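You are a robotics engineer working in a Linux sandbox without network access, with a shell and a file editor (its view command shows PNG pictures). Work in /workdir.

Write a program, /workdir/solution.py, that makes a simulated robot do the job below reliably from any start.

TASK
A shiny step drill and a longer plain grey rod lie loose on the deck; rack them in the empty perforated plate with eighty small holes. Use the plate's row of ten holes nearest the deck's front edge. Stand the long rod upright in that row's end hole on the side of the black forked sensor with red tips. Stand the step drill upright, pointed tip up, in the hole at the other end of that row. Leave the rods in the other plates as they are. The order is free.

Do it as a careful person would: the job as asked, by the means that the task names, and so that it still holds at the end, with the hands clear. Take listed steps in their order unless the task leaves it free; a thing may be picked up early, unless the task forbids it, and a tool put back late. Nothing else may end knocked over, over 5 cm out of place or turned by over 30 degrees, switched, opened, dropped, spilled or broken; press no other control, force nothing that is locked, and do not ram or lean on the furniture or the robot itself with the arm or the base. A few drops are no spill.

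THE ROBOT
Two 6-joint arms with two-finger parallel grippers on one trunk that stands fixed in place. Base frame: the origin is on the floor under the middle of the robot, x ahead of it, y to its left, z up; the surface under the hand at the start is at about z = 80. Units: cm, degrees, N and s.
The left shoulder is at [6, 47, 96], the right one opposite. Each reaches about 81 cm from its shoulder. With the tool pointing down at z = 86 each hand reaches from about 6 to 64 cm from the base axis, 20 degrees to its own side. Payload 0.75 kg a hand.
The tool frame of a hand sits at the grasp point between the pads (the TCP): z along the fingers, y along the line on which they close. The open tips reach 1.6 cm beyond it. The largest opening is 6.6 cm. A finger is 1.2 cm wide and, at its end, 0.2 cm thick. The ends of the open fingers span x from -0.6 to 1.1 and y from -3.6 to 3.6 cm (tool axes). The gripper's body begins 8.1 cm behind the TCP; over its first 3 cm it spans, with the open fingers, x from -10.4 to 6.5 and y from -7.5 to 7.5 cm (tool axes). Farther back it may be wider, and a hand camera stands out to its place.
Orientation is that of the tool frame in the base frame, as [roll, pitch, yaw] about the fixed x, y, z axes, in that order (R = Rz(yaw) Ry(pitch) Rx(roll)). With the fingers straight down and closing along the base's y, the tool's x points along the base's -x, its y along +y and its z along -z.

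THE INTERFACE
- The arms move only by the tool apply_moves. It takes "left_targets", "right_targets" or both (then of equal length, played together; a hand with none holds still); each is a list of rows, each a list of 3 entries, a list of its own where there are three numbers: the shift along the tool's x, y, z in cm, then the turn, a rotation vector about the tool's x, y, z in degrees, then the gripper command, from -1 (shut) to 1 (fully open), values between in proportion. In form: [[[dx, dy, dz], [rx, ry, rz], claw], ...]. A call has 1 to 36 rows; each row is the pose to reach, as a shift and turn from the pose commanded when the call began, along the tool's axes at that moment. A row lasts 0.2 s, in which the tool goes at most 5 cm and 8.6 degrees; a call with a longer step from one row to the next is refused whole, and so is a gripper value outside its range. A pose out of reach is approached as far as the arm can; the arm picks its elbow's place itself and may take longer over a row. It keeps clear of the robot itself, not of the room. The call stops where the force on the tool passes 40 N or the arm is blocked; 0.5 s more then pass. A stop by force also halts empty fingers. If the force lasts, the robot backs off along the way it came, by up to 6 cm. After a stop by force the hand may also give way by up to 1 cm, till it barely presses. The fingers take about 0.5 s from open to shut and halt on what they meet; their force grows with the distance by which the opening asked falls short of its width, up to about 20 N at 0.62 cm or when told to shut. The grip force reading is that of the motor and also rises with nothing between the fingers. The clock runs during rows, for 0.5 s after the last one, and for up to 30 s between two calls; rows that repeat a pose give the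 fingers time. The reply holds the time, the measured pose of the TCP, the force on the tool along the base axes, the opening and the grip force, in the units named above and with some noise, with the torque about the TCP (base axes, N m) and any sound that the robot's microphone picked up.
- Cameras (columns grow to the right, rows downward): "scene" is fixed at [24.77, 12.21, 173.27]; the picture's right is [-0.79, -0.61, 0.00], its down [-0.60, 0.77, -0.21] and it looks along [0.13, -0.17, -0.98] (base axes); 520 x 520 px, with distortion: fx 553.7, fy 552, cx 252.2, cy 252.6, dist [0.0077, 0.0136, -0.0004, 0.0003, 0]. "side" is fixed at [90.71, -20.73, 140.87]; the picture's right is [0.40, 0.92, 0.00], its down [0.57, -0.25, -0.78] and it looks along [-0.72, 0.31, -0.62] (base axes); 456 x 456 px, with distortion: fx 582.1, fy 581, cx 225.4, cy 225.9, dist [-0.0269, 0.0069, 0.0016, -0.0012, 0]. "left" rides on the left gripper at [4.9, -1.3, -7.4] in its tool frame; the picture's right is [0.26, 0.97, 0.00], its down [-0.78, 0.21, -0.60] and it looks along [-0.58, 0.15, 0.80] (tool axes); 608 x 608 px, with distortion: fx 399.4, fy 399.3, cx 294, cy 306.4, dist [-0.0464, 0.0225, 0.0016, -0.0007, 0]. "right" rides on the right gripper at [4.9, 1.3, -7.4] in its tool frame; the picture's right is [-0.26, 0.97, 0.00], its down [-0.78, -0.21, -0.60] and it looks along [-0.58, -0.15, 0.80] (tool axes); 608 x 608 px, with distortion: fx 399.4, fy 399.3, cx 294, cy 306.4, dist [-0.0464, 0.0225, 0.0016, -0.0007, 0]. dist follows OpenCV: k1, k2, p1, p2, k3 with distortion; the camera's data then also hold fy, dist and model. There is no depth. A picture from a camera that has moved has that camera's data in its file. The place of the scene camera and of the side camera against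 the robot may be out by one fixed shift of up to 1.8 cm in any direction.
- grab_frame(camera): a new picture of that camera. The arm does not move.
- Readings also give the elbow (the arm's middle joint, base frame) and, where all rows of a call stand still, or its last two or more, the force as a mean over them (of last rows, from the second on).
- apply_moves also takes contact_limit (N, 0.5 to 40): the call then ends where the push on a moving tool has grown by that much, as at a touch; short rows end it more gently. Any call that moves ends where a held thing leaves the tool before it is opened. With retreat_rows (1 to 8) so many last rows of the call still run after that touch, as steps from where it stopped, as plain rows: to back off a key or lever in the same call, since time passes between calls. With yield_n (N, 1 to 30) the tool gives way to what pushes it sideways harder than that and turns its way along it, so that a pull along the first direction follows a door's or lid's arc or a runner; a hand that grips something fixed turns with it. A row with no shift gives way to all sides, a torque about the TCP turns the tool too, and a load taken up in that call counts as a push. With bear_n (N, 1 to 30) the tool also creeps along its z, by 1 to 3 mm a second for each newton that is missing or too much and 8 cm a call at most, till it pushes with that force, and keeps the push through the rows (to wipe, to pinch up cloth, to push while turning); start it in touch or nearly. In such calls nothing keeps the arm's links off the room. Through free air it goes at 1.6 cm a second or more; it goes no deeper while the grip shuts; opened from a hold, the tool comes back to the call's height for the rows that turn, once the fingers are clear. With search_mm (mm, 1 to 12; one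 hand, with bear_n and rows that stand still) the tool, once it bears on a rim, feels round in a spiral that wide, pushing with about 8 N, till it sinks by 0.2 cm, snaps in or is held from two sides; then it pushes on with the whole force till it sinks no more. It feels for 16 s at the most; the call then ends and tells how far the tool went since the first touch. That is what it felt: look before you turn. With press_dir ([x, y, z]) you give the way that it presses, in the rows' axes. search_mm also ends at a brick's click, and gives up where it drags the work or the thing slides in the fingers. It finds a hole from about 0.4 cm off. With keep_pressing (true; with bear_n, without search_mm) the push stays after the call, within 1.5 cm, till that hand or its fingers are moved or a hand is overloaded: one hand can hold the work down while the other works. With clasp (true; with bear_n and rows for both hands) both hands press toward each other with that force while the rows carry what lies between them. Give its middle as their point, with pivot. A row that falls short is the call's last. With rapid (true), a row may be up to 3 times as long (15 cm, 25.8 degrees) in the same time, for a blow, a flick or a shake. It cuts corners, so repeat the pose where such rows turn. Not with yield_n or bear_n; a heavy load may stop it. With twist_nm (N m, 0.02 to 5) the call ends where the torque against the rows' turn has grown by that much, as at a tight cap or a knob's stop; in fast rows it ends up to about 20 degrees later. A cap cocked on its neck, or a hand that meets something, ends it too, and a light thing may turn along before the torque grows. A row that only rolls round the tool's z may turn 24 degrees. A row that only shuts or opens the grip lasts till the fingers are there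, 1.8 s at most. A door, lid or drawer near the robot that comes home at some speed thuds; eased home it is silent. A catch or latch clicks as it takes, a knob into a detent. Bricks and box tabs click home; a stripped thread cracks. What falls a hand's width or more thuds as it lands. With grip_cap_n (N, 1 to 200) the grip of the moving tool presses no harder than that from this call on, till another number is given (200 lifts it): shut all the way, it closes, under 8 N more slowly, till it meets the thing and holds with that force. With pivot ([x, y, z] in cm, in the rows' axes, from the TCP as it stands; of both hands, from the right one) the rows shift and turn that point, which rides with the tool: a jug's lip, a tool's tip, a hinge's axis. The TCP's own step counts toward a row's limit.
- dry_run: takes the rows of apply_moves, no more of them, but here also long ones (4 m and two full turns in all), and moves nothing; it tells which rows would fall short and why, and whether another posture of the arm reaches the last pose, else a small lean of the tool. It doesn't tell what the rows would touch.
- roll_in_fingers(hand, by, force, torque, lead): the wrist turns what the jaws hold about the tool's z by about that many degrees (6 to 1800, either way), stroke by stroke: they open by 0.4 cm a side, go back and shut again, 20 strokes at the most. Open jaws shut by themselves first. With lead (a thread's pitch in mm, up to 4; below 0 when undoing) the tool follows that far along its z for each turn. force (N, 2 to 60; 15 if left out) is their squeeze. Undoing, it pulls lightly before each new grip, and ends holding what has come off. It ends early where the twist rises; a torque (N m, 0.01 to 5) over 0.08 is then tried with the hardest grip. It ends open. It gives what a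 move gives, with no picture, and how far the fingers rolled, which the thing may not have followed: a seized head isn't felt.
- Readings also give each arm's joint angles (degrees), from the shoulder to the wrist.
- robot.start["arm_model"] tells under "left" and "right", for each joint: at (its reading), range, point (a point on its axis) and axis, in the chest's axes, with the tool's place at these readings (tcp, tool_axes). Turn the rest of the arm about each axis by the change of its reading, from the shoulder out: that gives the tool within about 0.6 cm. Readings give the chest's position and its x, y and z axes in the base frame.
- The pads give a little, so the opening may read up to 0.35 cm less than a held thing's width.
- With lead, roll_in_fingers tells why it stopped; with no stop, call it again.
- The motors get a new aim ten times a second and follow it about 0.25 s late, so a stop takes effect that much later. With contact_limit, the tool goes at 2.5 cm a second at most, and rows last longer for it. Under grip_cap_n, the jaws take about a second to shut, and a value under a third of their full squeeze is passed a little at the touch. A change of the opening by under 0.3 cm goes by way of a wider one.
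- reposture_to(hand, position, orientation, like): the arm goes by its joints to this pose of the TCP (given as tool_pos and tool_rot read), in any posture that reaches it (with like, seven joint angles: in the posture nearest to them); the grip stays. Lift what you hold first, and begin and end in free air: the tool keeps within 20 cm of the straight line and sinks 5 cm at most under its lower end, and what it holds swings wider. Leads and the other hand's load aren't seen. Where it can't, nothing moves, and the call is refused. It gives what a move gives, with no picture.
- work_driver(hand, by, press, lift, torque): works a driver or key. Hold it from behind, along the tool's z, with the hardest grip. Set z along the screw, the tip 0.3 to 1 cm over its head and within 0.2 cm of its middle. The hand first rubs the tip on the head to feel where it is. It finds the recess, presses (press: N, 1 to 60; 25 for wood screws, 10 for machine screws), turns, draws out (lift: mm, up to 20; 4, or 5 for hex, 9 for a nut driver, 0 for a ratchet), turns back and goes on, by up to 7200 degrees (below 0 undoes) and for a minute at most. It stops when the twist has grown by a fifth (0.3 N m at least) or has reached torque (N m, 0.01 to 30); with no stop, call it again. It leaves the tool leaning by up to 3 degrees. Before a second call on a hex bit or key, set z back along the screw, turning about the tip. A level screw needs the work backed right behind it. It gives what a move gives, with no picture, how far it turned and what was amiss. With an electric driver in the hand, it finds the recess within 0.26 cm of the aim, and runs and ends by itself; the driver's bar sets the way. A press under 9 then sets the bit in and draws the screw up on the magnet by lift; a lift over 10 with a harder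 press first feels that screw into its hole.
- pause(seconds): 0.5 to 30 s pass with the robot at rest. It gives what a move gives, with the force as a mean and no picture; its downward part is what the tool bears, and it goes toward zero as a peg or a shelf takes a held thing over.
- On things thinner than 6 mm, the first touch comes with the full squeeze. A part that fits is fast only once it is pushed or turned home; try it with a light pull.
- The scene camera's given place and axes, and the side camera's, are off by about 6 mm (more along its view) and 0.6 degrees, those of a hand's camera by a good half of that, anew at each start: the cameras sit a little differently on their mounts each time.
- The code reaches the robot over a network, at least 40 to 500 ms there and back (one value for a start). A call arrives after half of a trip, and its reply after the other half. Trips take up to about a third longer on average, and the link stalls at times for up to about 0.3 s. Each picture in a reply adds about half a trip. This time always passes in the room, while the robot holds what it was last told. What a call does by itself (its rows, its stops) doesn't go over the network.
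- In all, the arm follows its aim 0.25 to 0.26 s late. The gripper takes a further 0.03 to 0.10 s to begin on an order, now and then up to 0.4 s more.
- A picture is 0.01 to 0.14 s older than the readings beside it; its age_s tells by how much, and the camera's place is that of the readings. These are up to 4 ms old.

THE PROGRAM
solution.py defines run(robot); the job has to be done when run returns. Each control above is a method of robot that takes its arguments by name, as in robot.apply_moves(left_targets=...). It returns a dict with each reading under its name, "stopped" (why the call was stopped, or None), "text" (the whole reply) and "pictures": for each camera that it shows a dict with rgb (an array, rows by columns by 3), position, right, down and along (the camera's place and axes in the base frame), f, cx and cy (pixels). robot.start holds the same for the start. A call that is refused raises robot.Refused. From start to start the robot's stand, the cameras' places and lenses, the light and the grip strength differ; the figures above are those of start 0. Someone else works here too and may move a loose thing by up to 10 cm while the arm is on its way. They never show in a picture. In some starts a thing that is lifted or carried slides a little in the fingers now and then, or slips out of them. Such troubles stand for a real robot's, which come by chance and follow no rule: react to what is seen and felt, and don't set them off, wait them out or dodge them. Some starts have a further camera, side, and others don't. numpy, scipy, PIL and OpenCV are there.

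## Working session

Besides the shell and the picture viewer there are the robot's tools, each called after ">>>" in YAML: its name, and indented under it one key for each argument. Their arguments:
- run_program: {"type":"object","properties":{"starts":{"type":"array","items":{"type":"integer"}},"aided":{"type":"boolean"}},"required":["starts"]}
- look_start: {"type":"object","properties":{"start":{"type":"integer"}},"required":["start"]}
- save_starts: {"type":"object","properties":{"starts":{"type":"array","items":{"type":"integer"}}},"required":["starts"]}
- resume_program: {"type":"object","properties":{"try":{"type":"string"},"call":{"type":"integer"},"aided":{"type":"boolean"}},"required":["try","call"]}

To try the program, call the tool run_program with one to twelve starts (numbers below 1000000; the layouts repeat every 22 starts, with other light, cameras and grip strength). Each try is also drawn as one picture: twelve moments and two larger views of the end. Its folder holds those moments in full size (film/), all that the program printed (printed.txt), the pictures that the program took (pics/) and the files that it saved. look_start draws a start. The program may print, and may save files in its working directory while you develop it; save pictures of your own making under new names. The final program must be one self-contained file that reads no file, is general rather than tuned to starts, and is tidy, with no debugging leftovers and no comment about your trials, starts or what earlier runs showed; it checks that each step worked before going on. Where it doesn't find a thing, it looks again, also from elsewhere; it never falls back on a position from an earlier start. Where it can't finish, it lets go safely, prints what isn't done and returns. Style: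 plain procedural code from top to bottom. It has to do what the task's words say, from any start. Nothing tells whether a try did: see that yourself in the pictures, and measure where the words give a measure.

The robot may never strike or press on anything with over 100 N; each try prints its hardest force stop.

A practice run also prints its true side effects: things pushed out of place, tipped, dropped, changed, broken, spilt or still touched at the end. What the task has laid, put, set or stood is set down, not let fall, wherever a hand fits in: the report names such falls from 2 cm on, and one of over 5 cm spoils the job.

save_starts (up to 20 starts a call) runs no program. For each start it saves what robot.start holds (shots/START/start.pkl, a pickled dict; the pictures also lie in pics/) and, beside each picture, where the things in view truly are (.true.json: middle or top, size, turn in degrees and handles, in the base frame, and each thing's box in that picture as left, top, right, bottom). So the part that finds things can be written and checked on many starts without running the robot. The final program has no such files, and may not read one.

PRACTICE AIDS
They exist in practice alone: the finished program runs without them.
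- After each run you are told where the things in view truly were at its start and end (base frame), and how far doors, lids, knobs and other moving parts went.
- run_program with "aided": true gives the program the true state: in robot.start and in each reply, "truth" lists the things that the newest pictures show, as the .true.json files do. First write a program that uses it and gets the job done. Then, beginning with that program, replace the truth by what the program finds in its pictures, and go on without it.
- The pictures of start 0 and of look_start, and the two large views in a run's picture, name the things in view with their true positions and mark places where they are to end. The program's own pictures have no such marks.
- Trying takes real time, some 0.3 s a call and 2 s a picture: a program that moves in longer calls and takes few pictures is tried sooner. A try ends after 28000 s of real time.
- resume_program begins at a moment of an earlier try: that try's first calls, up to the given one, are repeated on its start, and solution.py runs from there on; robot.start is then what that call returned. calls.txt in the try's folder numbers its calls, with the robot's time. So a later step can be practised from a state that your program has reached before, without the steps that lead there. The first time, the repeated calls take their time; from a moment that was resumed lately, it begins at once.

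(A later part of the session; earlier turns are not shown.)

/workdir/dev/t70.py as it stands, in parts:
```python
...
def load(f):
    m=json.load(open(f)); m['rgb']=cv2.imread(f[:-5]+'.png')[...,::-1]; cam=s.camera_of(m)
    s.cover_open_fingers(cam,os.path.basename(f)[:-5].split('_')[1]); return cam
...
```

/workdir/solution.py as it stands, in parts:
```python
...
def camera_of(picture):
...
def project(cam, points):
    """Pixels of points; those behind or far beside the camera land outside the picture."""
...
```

View /workdir/pics/ends_038.png

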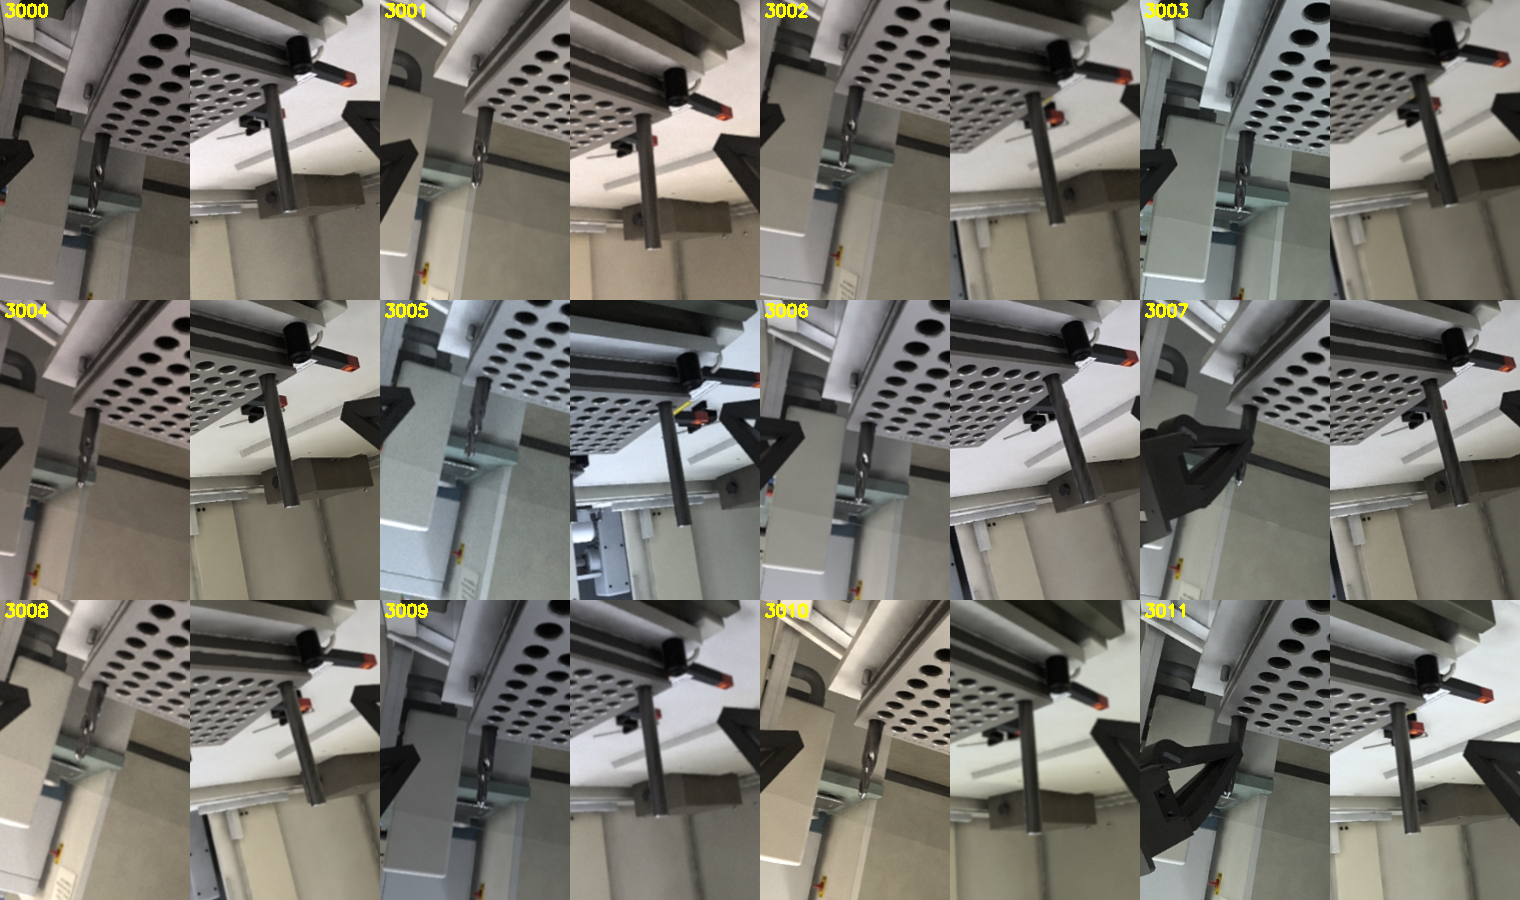

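View /workdir/runs/038_start3001/film.png

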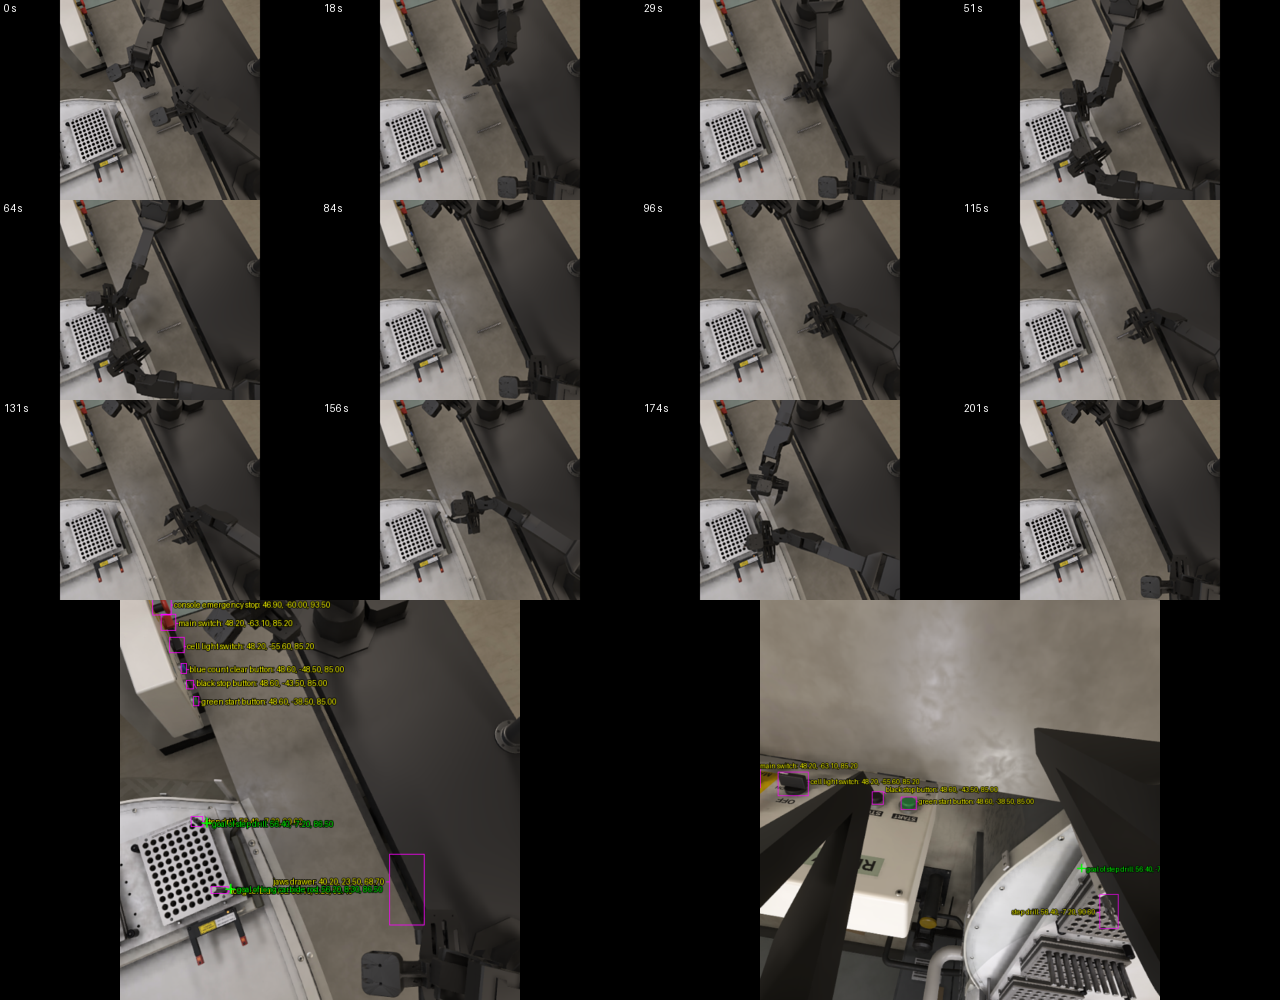

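```bash
cd /workdir && sed -n 76,125p runs/038_start3001/calls.txt | cut -c1-220
```

```text
76 110.8 s apply_moves
77 111.8 s apply_moves
78 111.8 s grab_frame
79 113.4 s apply_moves
80 113.4 s grab_frame
81 115.3 s apply_moves
82 116.3 s apply_moves
83 119.5 s apply_moves
84 121.0 s apply_moves
85 123.6 s apply_moves
86 125.3 s apply_moves
87 126.9 s apply_moves
88 127.8 s apply_moves
89 127.9 s grab_frame
90 129.9 s apply_moves
91 130.9 s apply_moves
92 130.9 s grab_frame
93 132.4 s apply_moves
94 132.5 s grab_frame
95 134.4 s apply_moves
96 135.4 s apply_moves
97 138.7 s apply_moves
98 140.2 s apply_moves
99 143.0 s apply_moves
100 143.0 s grab_frame
101 147.3 s apply_moves
102 150.9 s apply_moves
103 153.4 s apply_moves
104 154.4 s apply_moves
105 154.5 s grab_frame
106 156.2 s apply_moves
107 158.1 s apply_moves
108 161.6 s apply_moves
109 161.6 s grab_frame
110 161.8 s grab_frame
111 165.1 s apply_moves
112 165.2 s grab_frame
113 165.4 s grab_frame
114 168.5 s apply_moves
115 168.6 s grab_frame
116 168.7 s grab_frame
117 171.9 s apply_moves
118 172.0 s grab_frame
119 172.2 s grab_frame
120 173.9 s apply_moves
121 173.9 s grab_frame
122 174.1 s grab_frame
123 175.8 s apply_moves
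124 175.9 s grab_frame
125 176.1 s grab_frame
```

```bash
cd /workdir && cat > /tmp/chk.py <<'E'
import sys,glob,json,os
import numpy as np, cv2
sys.path.insert(0,'/workdir')
import solution as s
rows=[]
for n,y0 in ((3007,0),(3011,-10)):
    d=f'runs/038_start{n}'; tiles=[]
    for f in sorted(glob.glob(d+'/pics/*.json')):
        i,name=os.path.basename(f)[:-5].split('_')
        if name not in('left','right') or int(i)<55: continue
        m=json.load(open(f)); m=dict(m,rgb=cv2.imread(f[:-5]+'.png')[...,::-1]); cam=s.camera_of(m)
        c=np.array([56.4,-7.2+y0,92]); v=c-np.array(m['position']); 
        if v@np.array(m['along'])<3 or np.linalg.norm(v)>32: continue
        u,w=s.project(cam,c[None])[0]
        if not(30<u<580 and 30<w<580): continue
        im=cv2.getRectSubPix(np.ascontiguousarray(cam['rgb'][...,::-1]),(190,260),(float(u),float(w)))
        im=np.ascontiguousarray(im[::-1,::-1]); cv2.putText(im,f'{n} {i} {name}',(4,16),0,0.5,(0,255,255),2); tiles.append(im)
    print(n,len(tiles))
    tiles=tiles[:16]
    while len(tiles)<16: tiles.append(0*tiles[0])
    rows+= [np.hstack(tiles[:8]),np.hstack(tiles[8:])]
cv2.imwrite('pics/chk_038.png',np.vstack(rows))
E
python3 /tmp/chk.py
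```

```text
3007 25
3011 25
```

View /workdir/pics/chk_038.png

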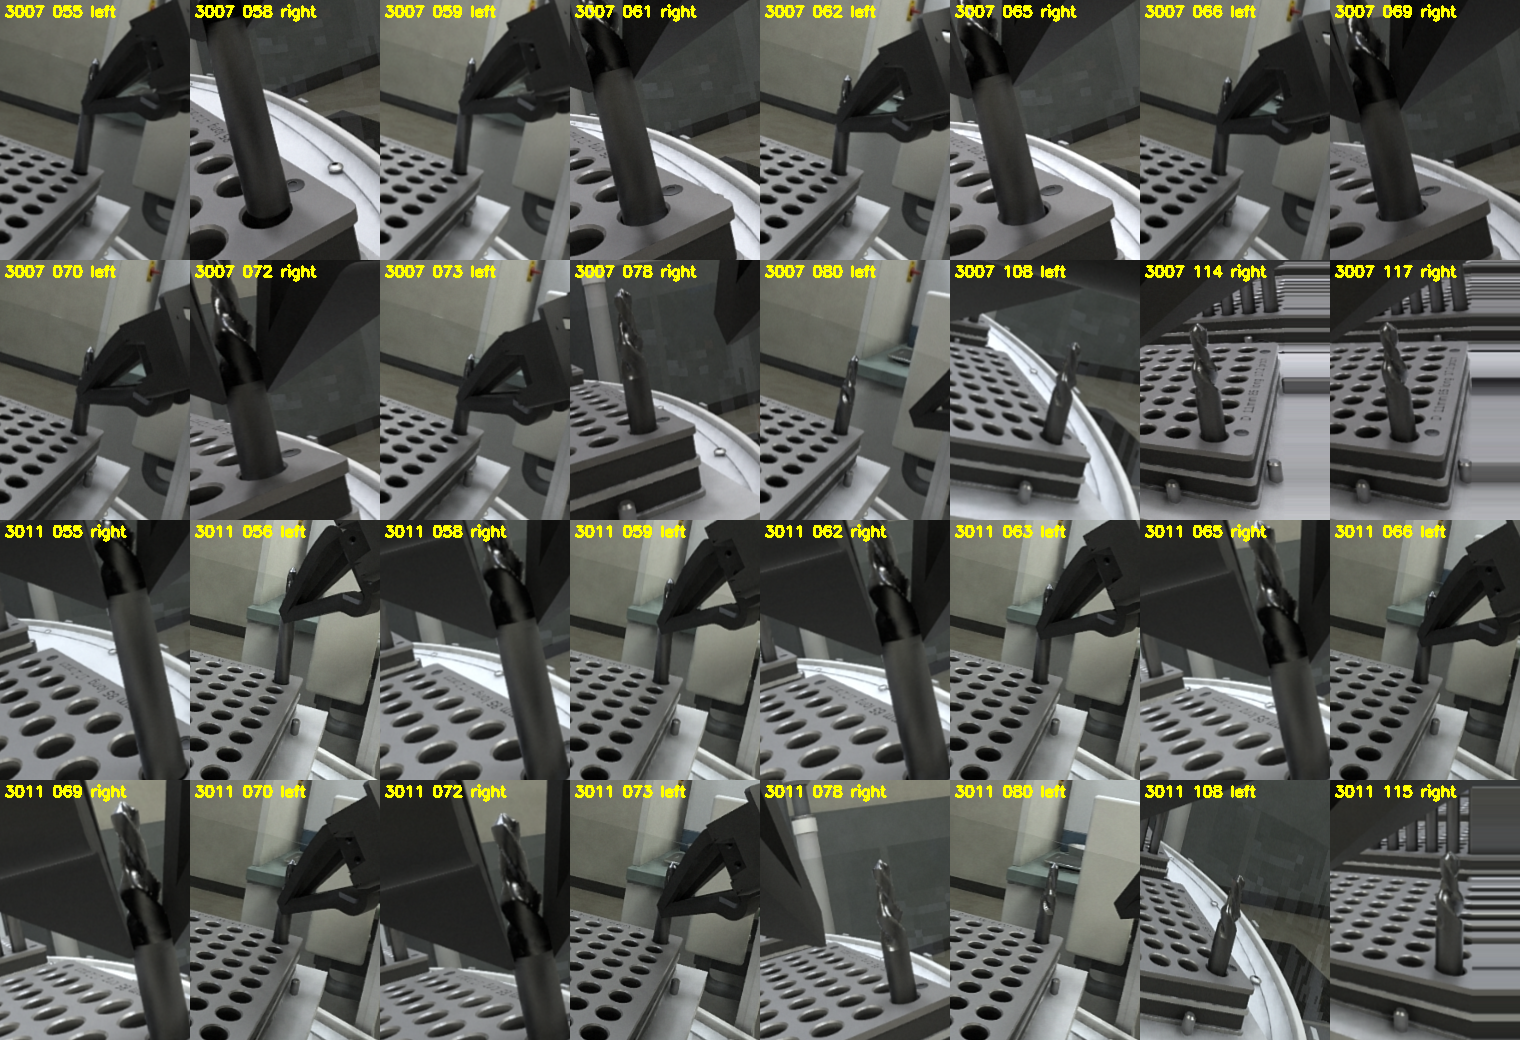

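```bash
cd /workdir && grep -n "slipped" -B25 -A12 solution.py | sed -n 1,140p; for n in 3004 3005 3006 3008; do echo == $n; ls runs/038_start$n/pics | grep png | tr '\n' ' ' | cut -c1-1500; echo; done
```

```text
296-def gap(hand):
297-    return float(S["now"][hand + "_finger_gap"])
298-
299-
300-def holding(hand):
301-    return S[hand]["claw"] == -1 and 0.5 < gap(hand) < 1.4
302-
303-
304-def look(name):
305-    cam = camera_of(S["robot"].grab_frame(camera=name)["pictures"][name])
306-    if name in OTHER and S[name]["claw"] == 1:
307-        cover_open_fingers(cam, name)
308-    return cam
309-
310-
311-def play(hand, steps, **options):
312-    """One call through (shift, turn) pairs in base axes, counted from the present command."""
313-    R, held = pose(hand)[1], holding(hand)
314-    rows = [[(R.T @ shift).tolist(), (R.T @ rotvec).tolist(), S[hand]["claw"]] for shift, rotvec in steps]
315-    try:
316-        S["now"] = S["robot"].apply_moves(**{hand + "_targets": rows}, **options)
317-    except S["robot"].Refused as refusal:
318-        print("A move was refused:", refusal)
319-        return False
320-    if held and not holding(hand):
321:        print(f"The piece slipped out of the {hand} hand.")
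322-    return S["now"]["stopped"] is None
323-
324-
325-def nudge(hand, shift, rotvec=(0, 0, 0), speed=2.0, **options):
326-    shift, rotvec = np.array(shift, float), np.array(rotvec, float)
327-    n = int(np.clip(np.ceil(max(np.linalg.norm(shift) / speed, np.linalg.norm(rotvec) / 5)), 1, 35))
328-    return play(hand, [(shift * k / n, rotvec * k / n) for k in [*range(1, n + 1), n]], **options)
329-
330-
331-def set_claw(hand, opening):
332-    claw = float(np.clip(opening / 3.3 - 1, -1, 1))
333-    if claw != S[hand]["claw"]:
== 3004
000_left.png 000_right.png 000_scene.png 000_side.png 005_left.png 012_right.png 014_right.png 017_right.png 020_right.png 023_right.png 026_right.png 029_right.png 036_right.png 045_right.png 050_right.png 051_left.png 053_right.png 055_left.png 057_right.png 058_left.png 061_right.png 062_left.png 065_right.png 066_left.png 068_right.png 069_left.png 072_right.png 073_left.png 075_right.png 076_left.png 079_right.png 080_left.png 082_right.png 083_left.png 088_right.png 089_left.png 100_left.png 103_left.png 105_left.png 112_left.png 118_left.png 123_left.png 124_right.png 127_left.png 128_right.png 130_left.png 131_right.png 134_left.png 135_right.png 137_left.png 138_right.png 140_left.png 142_right.png 144_left.png 145_right.png 147_left.png 148_right.png 150_left.png 151_right.png 156_left.png 157_right.png 

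== 3005
000_left.png 000_right.png 000_scene.png 000_side.png 005_left.png 013_right.png 015_right.png 018_right.png 021_right.png 024_right.png 026_right.png 029_right.png 031_right.png 039_right.png 046_right.png 053_right.png 054_left.png 057_right.png 058_left.png 060_right.png 061_left.png 064_right.png 065_left.png 068_right.png 069_left.png 071_right.png 072_left.png 075_right.png 076_left.png 079_right.png 080_left.png 082_right.png 083_left.png 086_right.png 087_left.png 089_right.png 090_left.png 093_right.png 094_left.png 096_right.png 097_left.png 099_right.png 101_left.png 103_right.png 104_left.png 109_right.png 110_left.png 119_left.png 121_left.png 123_left.png 130_left.png 137_left.png 143_left.png 144_right.png 146_left.png 147_right.png 149_left.png 150_right.png 153_left.png 154_right.png 156_left.png 157_right.png 159_left.png 160_right.png 163_left.png 164_right.png 166_left.png 167_right.png 169_left.png 170_right.png 172_left.png 173_right.png 176_left.png 177_right.png 179_left.png 180_right.png 183_left.png 184_right.png 186_left.png 187_right.png 189_left.png 190_right.png 192_left.png 193_right.png 196_left.png 197_right.png 199_left.png 200_right.png 202_left.png 203_right.png 205_left.png 206_right.png 208_left.png 209_right.png 214_left.png 215_right.png 

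== 3006
000_left.png 000_right.png 000_scene.png 000_side.png 005_left.png 012_right.png 014_right.png 017_right.png 024_right.png 032_right.png 038_right.png 039_left.png 042_right.png 043_left.png 045_right.png 046_left.png 049_right.png 050_left.png 052_right.png 053_left.png 056_right.png 057_left.png 059_right.png 060_left.png 063_right.png 064_left.png 066_right.png 067_left.png 070_right.png 071_left.png 073_right.png 074_left.png 076_right.png 078_left.png 083_right.png 084_left.png 094_left.png 097_left.png 099_left.png 103_left.png 106_left.png 108_left.png 116_left.png 122_left.png 128_left.png 129_right.png 132_left.png 133_right.png 135_left.png 136_right.png 138_left.png 139_right.png 142_left.png 143_right.png 145_left.png 146_right.png 148_left.png 149_right.png 151_left.png 152_right.png 155_left.png 156_right.png 158_left.png 159_right.png 161_left.png 162_right.png 167_left.png 168_right.png 

== 3008
000_left.png 000_right.png 000_scene.png 000_side.png 005_left.png 012_right.png 014_right.png 017_right.png 020_right.png 023_right.png 025_right.png 028_right.png 030_right.png 038_right.png 046_right.png 053_right.png 054_left.png 057_right.png 058_left.png 060_right.png 062_left.png 064_right.png 065_left.png 068_right.png 069_left.png 071_right.png 072_left.png 075_right.png 076_left.png 078_right.png 079_left.png 082_right.png 083_left.png 085_right.png 086_left.png 091_right.png 092_left.png 103_left.png 107_left.png 109_left.png 117_left.png 123_left.png 129_left.png 130_right.png 133_left.png 134_right.png 136_left.png 137_right.png 139_left.png 140_right.png 143_left.png 144_right.png 146_left.png 147_right.png 150_left.png 151_right.png 153_left.png 154_right.png 156_left.png 157_right.png 160_left.png 161_right.png 163_left.png 164_right.png 166_left.png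 167_right.png 170_left.png 171_right.png 173_left.png 174_right.png 176_left.png 177_right.png 180_left.png 181_right.png 183_left.png 184_right.png 186_left.png 187_right.png 189_left.png 190_right.png 193_left.png 194_right.png 196_left.png 197_right.png 201_left.png 202_right.png 
```

```bash
cd /workdir && grep -n "^def " solution.py | tr '\n' ' ' | cut -c1-5000; echo; sed -n '/^def grip_lying/,/^def rack/p' solution.py | head -220
```

```text
38:def unit(v): 43:def turn(rotvec): 47:def turn_of(matrix): 51:def heading(degrees): 55:def bearing(v): 59:def leaning(azimuth, lean): 66:def camera_of(picture): 77:def project(cam, points): 90:def rays(cam, pixels): 95:def on_level(cam, pixels, z): 100:def in_view(cam, pixels, border=2): 106:def sample(image, pixels): 112:def cover_open_fingers(cam, hand): 119:def shifted(cam, change): 126:def deck_patch(cam, origin, along, a, b): 133:def strips(cam, origin, length): 158:def measure_bar(kind, cam, middle, along, deck): 191:def find_bar(kind, cam, plate): 206:def deck_grid(plate): 211:def standing_likeness(kind, cam, feet): 230:def agreed_foot(likenesses, feet): 247:def read_arm_models(start): 257:def forward(hand, q): 269:def inverse(hand, p, R, seed=None): 286:def pose(hand): 292:def joints(hand): 296:def gap(hand): 300:def holding(hand): 304:def look(name): 311:def play(hand, steps, **options): 325:def nudge(hand, shift, rotvec=(0, 0, 0), speed=2.0, **options): 331:def set_claw(hand, opening): 338:def travel(hand, p, R, speed=2.5): 360:def fine_enough(steps): 376:def hole_at(plate, cells): 381:def end_hole(plate, side): 385:def dark_ovals(cam): 405:def lattices(cam, ovals): 441:def spot_pixels(cam, holes): 450:def fit_camera(cam, holes, pixels): 457:def hole_likeness(cam, plate, cells): 468:def placements(cam, plate, cells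, pixels): 480:def located(cam, plate, doubt): 502:def plate_as_seen(cam, true_cam, plate): 510:def empty_plate(cam): 526:def side_frame(cam, foot, axis): 533:def edge_strength(cam, points, outward, step): 540:def pixel_size(cam, point): 544:def find_flanks(cam, foot, axis, span, reach, widths=(1.0,)): 579:def flat_end(cam, end, inward, ground): 591:def flute_picture(cam, foot, axis, longer=0, wider=0): 599:def same_flutes(cam, foot, axis, flutes): 604:def find_ends(hold, views, foot, axis, ground): 616:def fit_axis(flanks, foot, axis, span, doubt): 636:def measure_rod(hold, views, foot, axis, grip, ground): 653:def hull_points(): 664:def headroom(plate, p, R): 673:def apart(first, second): 679:def easy(hand, p, R, elbow, wrist): 685:def picking(point, toward, lean): 691:def can_pick(hand, plate, point, toward, lean): 696:def racking(hole, azimuth, height, tip=0): 702:def watching(hand, target, azimuth, lean, distance): 708:def stations(hand, plate): 727:def park(hand): 734:def go_to_any(hand, poses): 745:def views_of_machine(): 764:def red_tips_side(cams, plate): 779:def find_plate(): 791:def look_closer(plate): 803:def lying(kind, hand, plate): 808:def sightings(kind, hand, plate): 832:def touch_deck(hand, z): 840:def grip_lying(kind, hand, plate, bar, toward, lean, offset): 874:def lift(hand): 880:def let_go(hand): 886:def resting_place(plate, hand): 891:def lay_down(hand, point, toward, lean): 902:def lay_better(kind, hand, plate, bar): 919:def draw_clear(kind, plate, bar): 936:def pick_lying(kind, hand, plate, bar): 949:def clearest(kind, cam, grips, axis, ground): 955:def pick_standing(kind, hand, plate, foot): 981:def measure_hold(kind, hand): 991:def in_camera(cam, rod): 999:def true_view(hand, plate, hold=None): 1013:def true_point(hand, view, offset): 1019:def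 sight(hand, plate, hold): 1032:def come_down_to(hand, shift, rotvec): 1044:def line_up(hand, plate, hole, azimuth, hold): 1070:def enter(hand, plate, hole, hold, above): 1090:def sink(hand, plate, hole, hold, rod): 1105:def stands(hand, plate, hole): 1112:def approach(hand, plate, azimuth, watch, hold): 1129:def stand_in_hole(hand, plate, azimuth, watch, hold): 1157:def rack(kind, hand, plate): 1176:def put_back(hand, plate): 1181:def run(robot): 

def grip_lying(kind, hand, plate, bar, toward, lean, offset):
    """Shuts the fingers so far toward one end from the piece's middle; False if nearer looks don't show it there."""
    park(OTHER[hand])
    set_claw(hand, 6.6)
    height, lowest = 11, 4
    for _ in range(9):
        p, R = picking(bar["middle"] + np.clip(offset, -1, 1) * toward, toward, lean)
        travel(hand, p + max(height, 2 - headroom(plate, p, R)) * UP, R)
        seen = lying(kind, hand, plate)
        if seen is None and height < 11:
            height, lowest = 11, min(lowest + 2.5, 11)
            continue
        if seen is None or (kind == "drill" and seen["to_foot"] @ bar["to_foot"] < 0):
            return False
        along = seen["to_foot"] * np.sign(seen["to_foot"] @ toward)
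        moved = np.linalg.norm(seen["middle"] - bar["middle"]) + 8 * np.linalg.norm(along - toward)
        bar, toward = seen, along
        if height == lowest and moved < 2:
            break
        if moved > 4 and not can_pick(hand, plate, bar["middle"] + offset * toward, toward, lean):
            return False
        height = 11 if moved > 6 else lowest
    else:
        return False
    p, R = picking(bar["middle"] + offset * toward, toward, lean)
    set_claw(hand, 3.6)
    if not travel(hand, p + 2.0 * UP, R, 1.2):
        nudge(hand, 9 * UP)
        return False
    touch_deck(hand, p[2])
    set_claw(hand, 0)
    return True


def lift(hand):
    if not holding(hand):
        set_claw(hand, 3.6)
    nudge(hand, 11 * UP, speed=1.2)


def let_go(hand):
    set_claw(hand, 3.0)
    nudge(hand, 12 * UP)
    set_claw(hand, 6.6)


def resting_place(plate, hand):
    """A place on the deck in front of this hand's hole."""
    return (end_hole(plate, hand) - 24.5 * plate["axes"][0]) * [1, 1, 0] + (DECK_Z + RADIUS) * UP


def lay_down(hand, point, toward, lean):
    """Lays what the hand holds on the deck and lifts the open fingers."""
    p, R = picking(point, toward, lean)
    for height, speed in ((12, 2.5), (4, 1.2)):
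        if holding(hand):
            travel(hand, p + height * UP, R, speed)
    if holding(hand):
        touch_deck(hand, p[2])
    let_go(hand)


def lay_better(kind, hand, plate, bar):
    """Moves a piece that lies awkwardly to where this hand can take it; tells whether it was tried."""
    place = resting_place(plate, hand)
    for mover, lean, sign, angle in product((hand, OTHER[hand]), (18, 30, 6, 42), (1, -1), (10, -10, 30, -30)):
        ahead = heading(SIDE[hand] * angle)
        if (can_pick(hand, plate, place, ahead, PICK_LEAN)
                and can_pick(mover, plate, bar["middle"], sign * bar["to_foot"], lean)
                and can_pick(mover, plate, place, (sign if kind == "drill" else 1) * ahead, lean)):
            if not grip_lying(kind, mover, plate, bar, sign * bar["to_foot"], lean, 0):
                return False
            lift(mover)
            if holding(mover):
                lay_down(mover, place, (sign if kind == "drill" else 1) * ahead, lean)
            return True
    return draw_clear(kind, plate, bar)


def draw_clear(kind, plate, bar):
    """Takes a piece by whichever end is free and draws it toward the deck's middle line; tells whether it was tried."""
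    reach = LENGTH[kind] / 2 - 1.3
    for part, mover, lean, sign in product((0.5, -0.5, 1, -1), OTHER, (18, 30, 6, 42), (1, -1)):
        toward = sign * bar["to_foot"]
        if can_pick(mover, plate, bar["middle"] + part * reach * toward, toward, lean):
            if not grip_lying(kind, mover, plate, bar, toward, lean, part * reach):
                return False
            if holding(mover):
                way = (resting_place(plate, mover) - bar["middle"]) @ plate["axes"][0]
                nudge(mover, np.clip(way, -8, 8) * plate["axes"][0] + 0.5 * UP, speed=0.5)
                touch_deck(mover, pose(mover)[0][2])
            let_go(mover)
            return True
    return False


def pick_lying(kind, hand, plate, bar):
    """Takes up a lying piece foot ahead, or else moves it to a better place; tells whether either was tried."""
    offset = LENGTH[kind] / 2 - FOOT_TO_GRIP[kind]
    ends = [bar["to_foot"]] if kind == "drill" else sorted([bar["to_foot"], -bar["to_foot"]], key=lambda v: -v[0])
    ends = [v for v in ends if can_pick(hand, plate, bar["middle"] + offset * v, v, PICK_LEAN)]
    if not ends:
        return lay_better(kind, hand, plate, bar)
    if not grip_lying(kind, hand, plate, bar, ends[0], PICK_LEAN, offset):
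        return False
    lift(hand)
    return True


def clearest(kind, cam, grips, axis, ground):
    """The best measure of a piece in one picture, starting from each of these guesses of where it is gripped."""
    rods = [measure_rod({"kind": kind}, [cam], grip - FOOT_TO_GRIP[kind] * axis, axis, grip, ground) for grip in grips]
    return max(rods, key=lambda rod: rod["clear"] + 0.2 * rod["ends seen"])


def pick_standing(kind, hand, plate, foot):
    """Takes up a piece that stands on the deck the way it is held over its hole; tells whether it was tried."""
    grip, axis = foot + FOOT_TO_GRIP[kind] * UP, UP
    for azimuth in -SIDE[hand] * np.array([55, 75, 35, 95, 15, 115]):
        ahead = heading(azimuth)
        way = [racking(grip - back * ahead, azimuth, rise) for back, rise in ((9, 17), (9, 2), (0, 0), (0, 11))]
        if all(easy(hand, p, R, 30, 14) and headroom(plate, p, R) > 1.5 for p, R in way):
            break
    else:
        return False
    go_to_any(hand, way)
    for back, rise, doubt in ((9, 2, 7), (5.5, 1, 2), (2, 0, 1)):
        travel(hand, *racking(grip - back * ahead, azimuth, rise), 1.2)
        guesses = [grip + 0.8 * (beyond * ahead + aside * np.cross(UP, ahead))
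                   for beyond in doubt * np.array([0, -0.35, 0.35, -0.7, 0.7]) for aside in range(-doubt, doubt + 1)]
        rod = clearest(kind, look(hand), guesses, axis, DECK_Z - 3)
        grip, axis = rod["foot"] + FOOT_TO_GRIP[kind] * rod["axis"], rod["axis"]
        if rod["clear"] < 0.7 or headroom(plate, *racking(grip, azimuth, 0)) < 0:
            nudge(hand, 15 * UP - 3 * ahead)
            return False
    nudge(hand, racking(grip + 0.3 * ahead, azimuth, 0)[0] - pose(hand)[0], speed=0.5)
    set_claw(hand, 0)
    lift(hand)
    return True


def measure_hold(kind, hand):
    """How the piece sits in the fingers, or None if it sits badly for racking."""
    cam, (p, R) = look(hand), pose(hand)
    grips = [p + R @ (GRIP_POINT + [0, aside, 0]) for aside in (0, -0.5, 0.5)]
    rod = clearest(kind, cam, grips, R @ leaning(0, 90 - PICK_LEAN).T @ UP, DECK_Z)
    if rod["clear"] > 0.35 and rod["ends seen"] and 3.9 < rod["free"] < 6.1:
        return dict(in_camera(cam, rod), kind=kind)
    return None


def in_camera(cam, rod):
    """A held piece in the axes of the holder's camera, where it stays while the hand moves."""
    return {"foot": cam["axes"] @ (rod["foot"] - cam["at"]), "axis": cam["axes"] @ rod["axis"], "free": rod["free"],
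            "flutes": flute_picture(cam, rod["foot"], rod["axis"])}


# ---------------------------------------------------------------- racking

def true_view(hand, plate, hold=None):
    """The hand's picture with the camera's true pose, told by the plate in it or in the last one that showed it."""
    cam, arm = look(hand), S[hand]
    if hold:
        ends = project(cam, cam["at"] + (hold["foot"] + np.outer([0.5, 8], hold["axis"])) @ cam["axes"])
        cv2.line(cam["covered"], *map(tuple, ends.astype(int).tolist()), 1, 54)
    known = arm["error"] is not None
    guess = shifted(cam, arm["error"]) if known else cam
    true = located(guess, plate, 0.5 if known else 2.0)
    if true:
        arm["error"] = np.r_[turn_of(true["axes"].T @ cam["axes"]), true["at"] - cam["at"]]
    return dict(true or guess, given=cam)


def true_point(hand, view, offset):
    """Where a point of the tool truly is, by the true pose of its camera."""
    p, R = pose(hand)
    return view["at"] + (p + R @ offset - view["given"]["at"]) @ view["given"]["axes"].T @ view["axes"]


def sight(hand, plate, hold):
    """The held piece over the plate, as both hands' cameras show it, or else as it was last measured."""
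    own, side = true_view(hand, plate, hold), true_view(OTHER[hand], plate)
    foot, axis = own["at"] + hold["foot"] @ own["axes"], hold["axis"] @ own["axes"]
    rod = measure_rod(hold, [own, side], foot, axis, true_point(hand, own, GRIP_POINT), PLATE_Z)
    sure = rod["clear"] > 0.3 and rod["ends seen"] and S[OTHER[hand]]["error"] is not None
    if sure:
        foot, axis = rod["foot"], rod["axis"]
        hold.update(in_camera(own, rod))
    return {"foot": foot, "axis": axis, "grip": foot + hold["free"] * axis, "sure": sure,
            "tcp": true_point(hand, own, np.zeros(3))}


def come_down_to(hand, shift, rotvec):
    """A small move that ends on the way down, so that each joint trails its command alike each time."""
    J = forward(hand, joints(hand))[2]
    rising = np.linalg.solve(J, [0, 0, 1.0, 0, 0, 0])
    sense = np.r_[1, np.sign(J[2, 1]), np.sign(rising[2:])]
    goal, detour = np.r_[shift, rotvec], J @ (0.7 * rising + SLACK * sense)
    n = int(np.clip(max(np.linalg.norm(rotvec) / 3, np.linalg.norm(shift)), 3, 20))
    way = [(goal + detour) * k / n for k in range(1, n + 1)]
    way += [goal + detour * part for part in (1, 0.85, 0.7, 0.55, 0.4, 0.28, 0.17, 0.08, 0)]
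    play(hand, [(step[:3], step[3:]) for step in way])


def line_up(hand, plate, hole, azimuth, hold):
    """Brings the foot just over the hole, tipped so that its low edge goes in first; the piece, or None."""
    aim = hole - 0.05 * heading(azimuth) + 0.04 * heading(azimuth + 90 * SIDE[hand]) - hold["drift"]
    tipped, unsure = turn(TIP * heading(azimuth + 90)) @ UP, 0
    for step in range(10):
        rod = sight(hand, plate, hold)
        unsure += not rod["sure"]
        if not holding(hand) or unsure > 3:
            return None
        if not rod["sure"]:
            come_down_to(hand, 0.5 * UP + 0.6 * heading(azimuth + 90 * (-1) ** step), np.zeros(3))
            continue
        miss, twist = aim - rod["foot"], np.degrees(np.cross(rod["axis"], tipped))
        off = np.linalg.norm(miss[:2])
        if off < 0.06 + 0.005 * step and np.linalg.norm(twist) < 2.2 and -0.9 < miss[2] < 0:
            return rod
```

```bash
cd /workdir && python3 - <<'E'
import cv2,numpy as np
sets={3004:['014_right','017_right','020_right','023_right','026_right','029_right'],
3005:['015_right','018_right','021_right','024_right','029_right','031_right'],
3006:['094_left','097_left','099_left','103_left','106_left','108_left'],
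3008:['014_right','017_right','020_right','023_right','028_right','030_right']}
rows=[]
for n,l in sets.items():
    r=[]
    for f in l:
        im=cv2.resize(cv2.imread(f'runs/038_start{n}/pics/{f}.png'),(260,260),interpolation=cv2.INTER_AREA)
        cv2.putText(im,f'{n} {f}',(4,16),0,0.5,(0,255,255),2); r.append(im)
    rows.append(np.hstack(r))
cv2.imwrite('pics/relook_038.png',np.vstack(rows))
E
```

```text
(no output)
```

View /workdir/pics/relook_038.png

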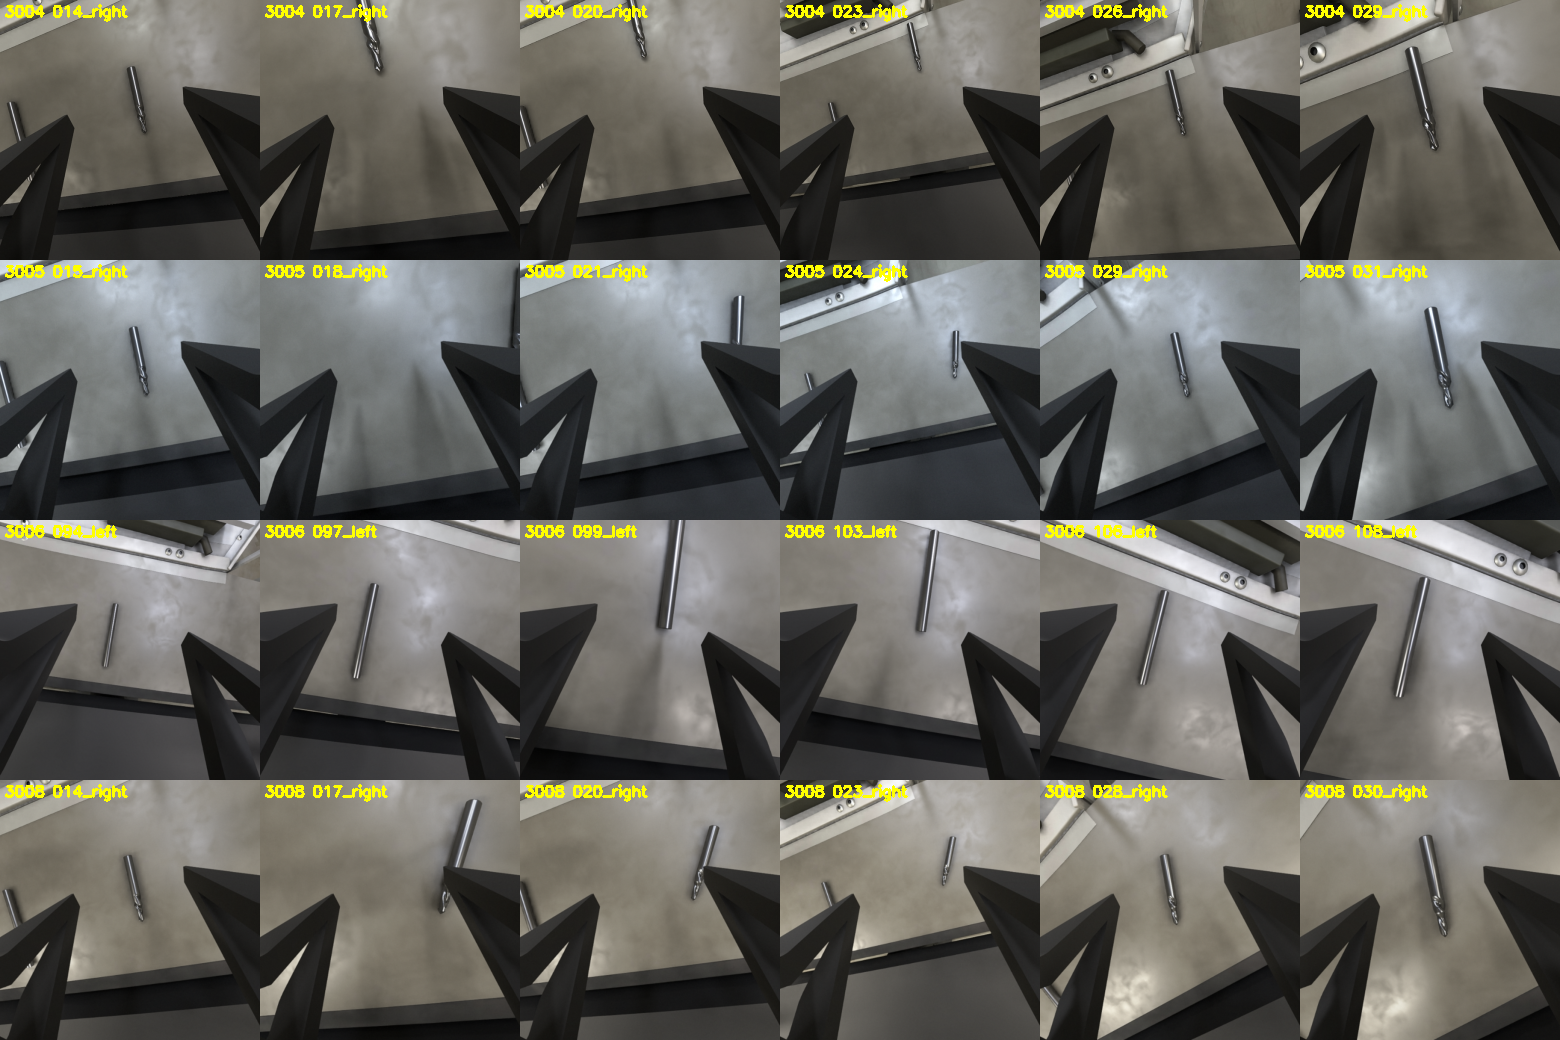

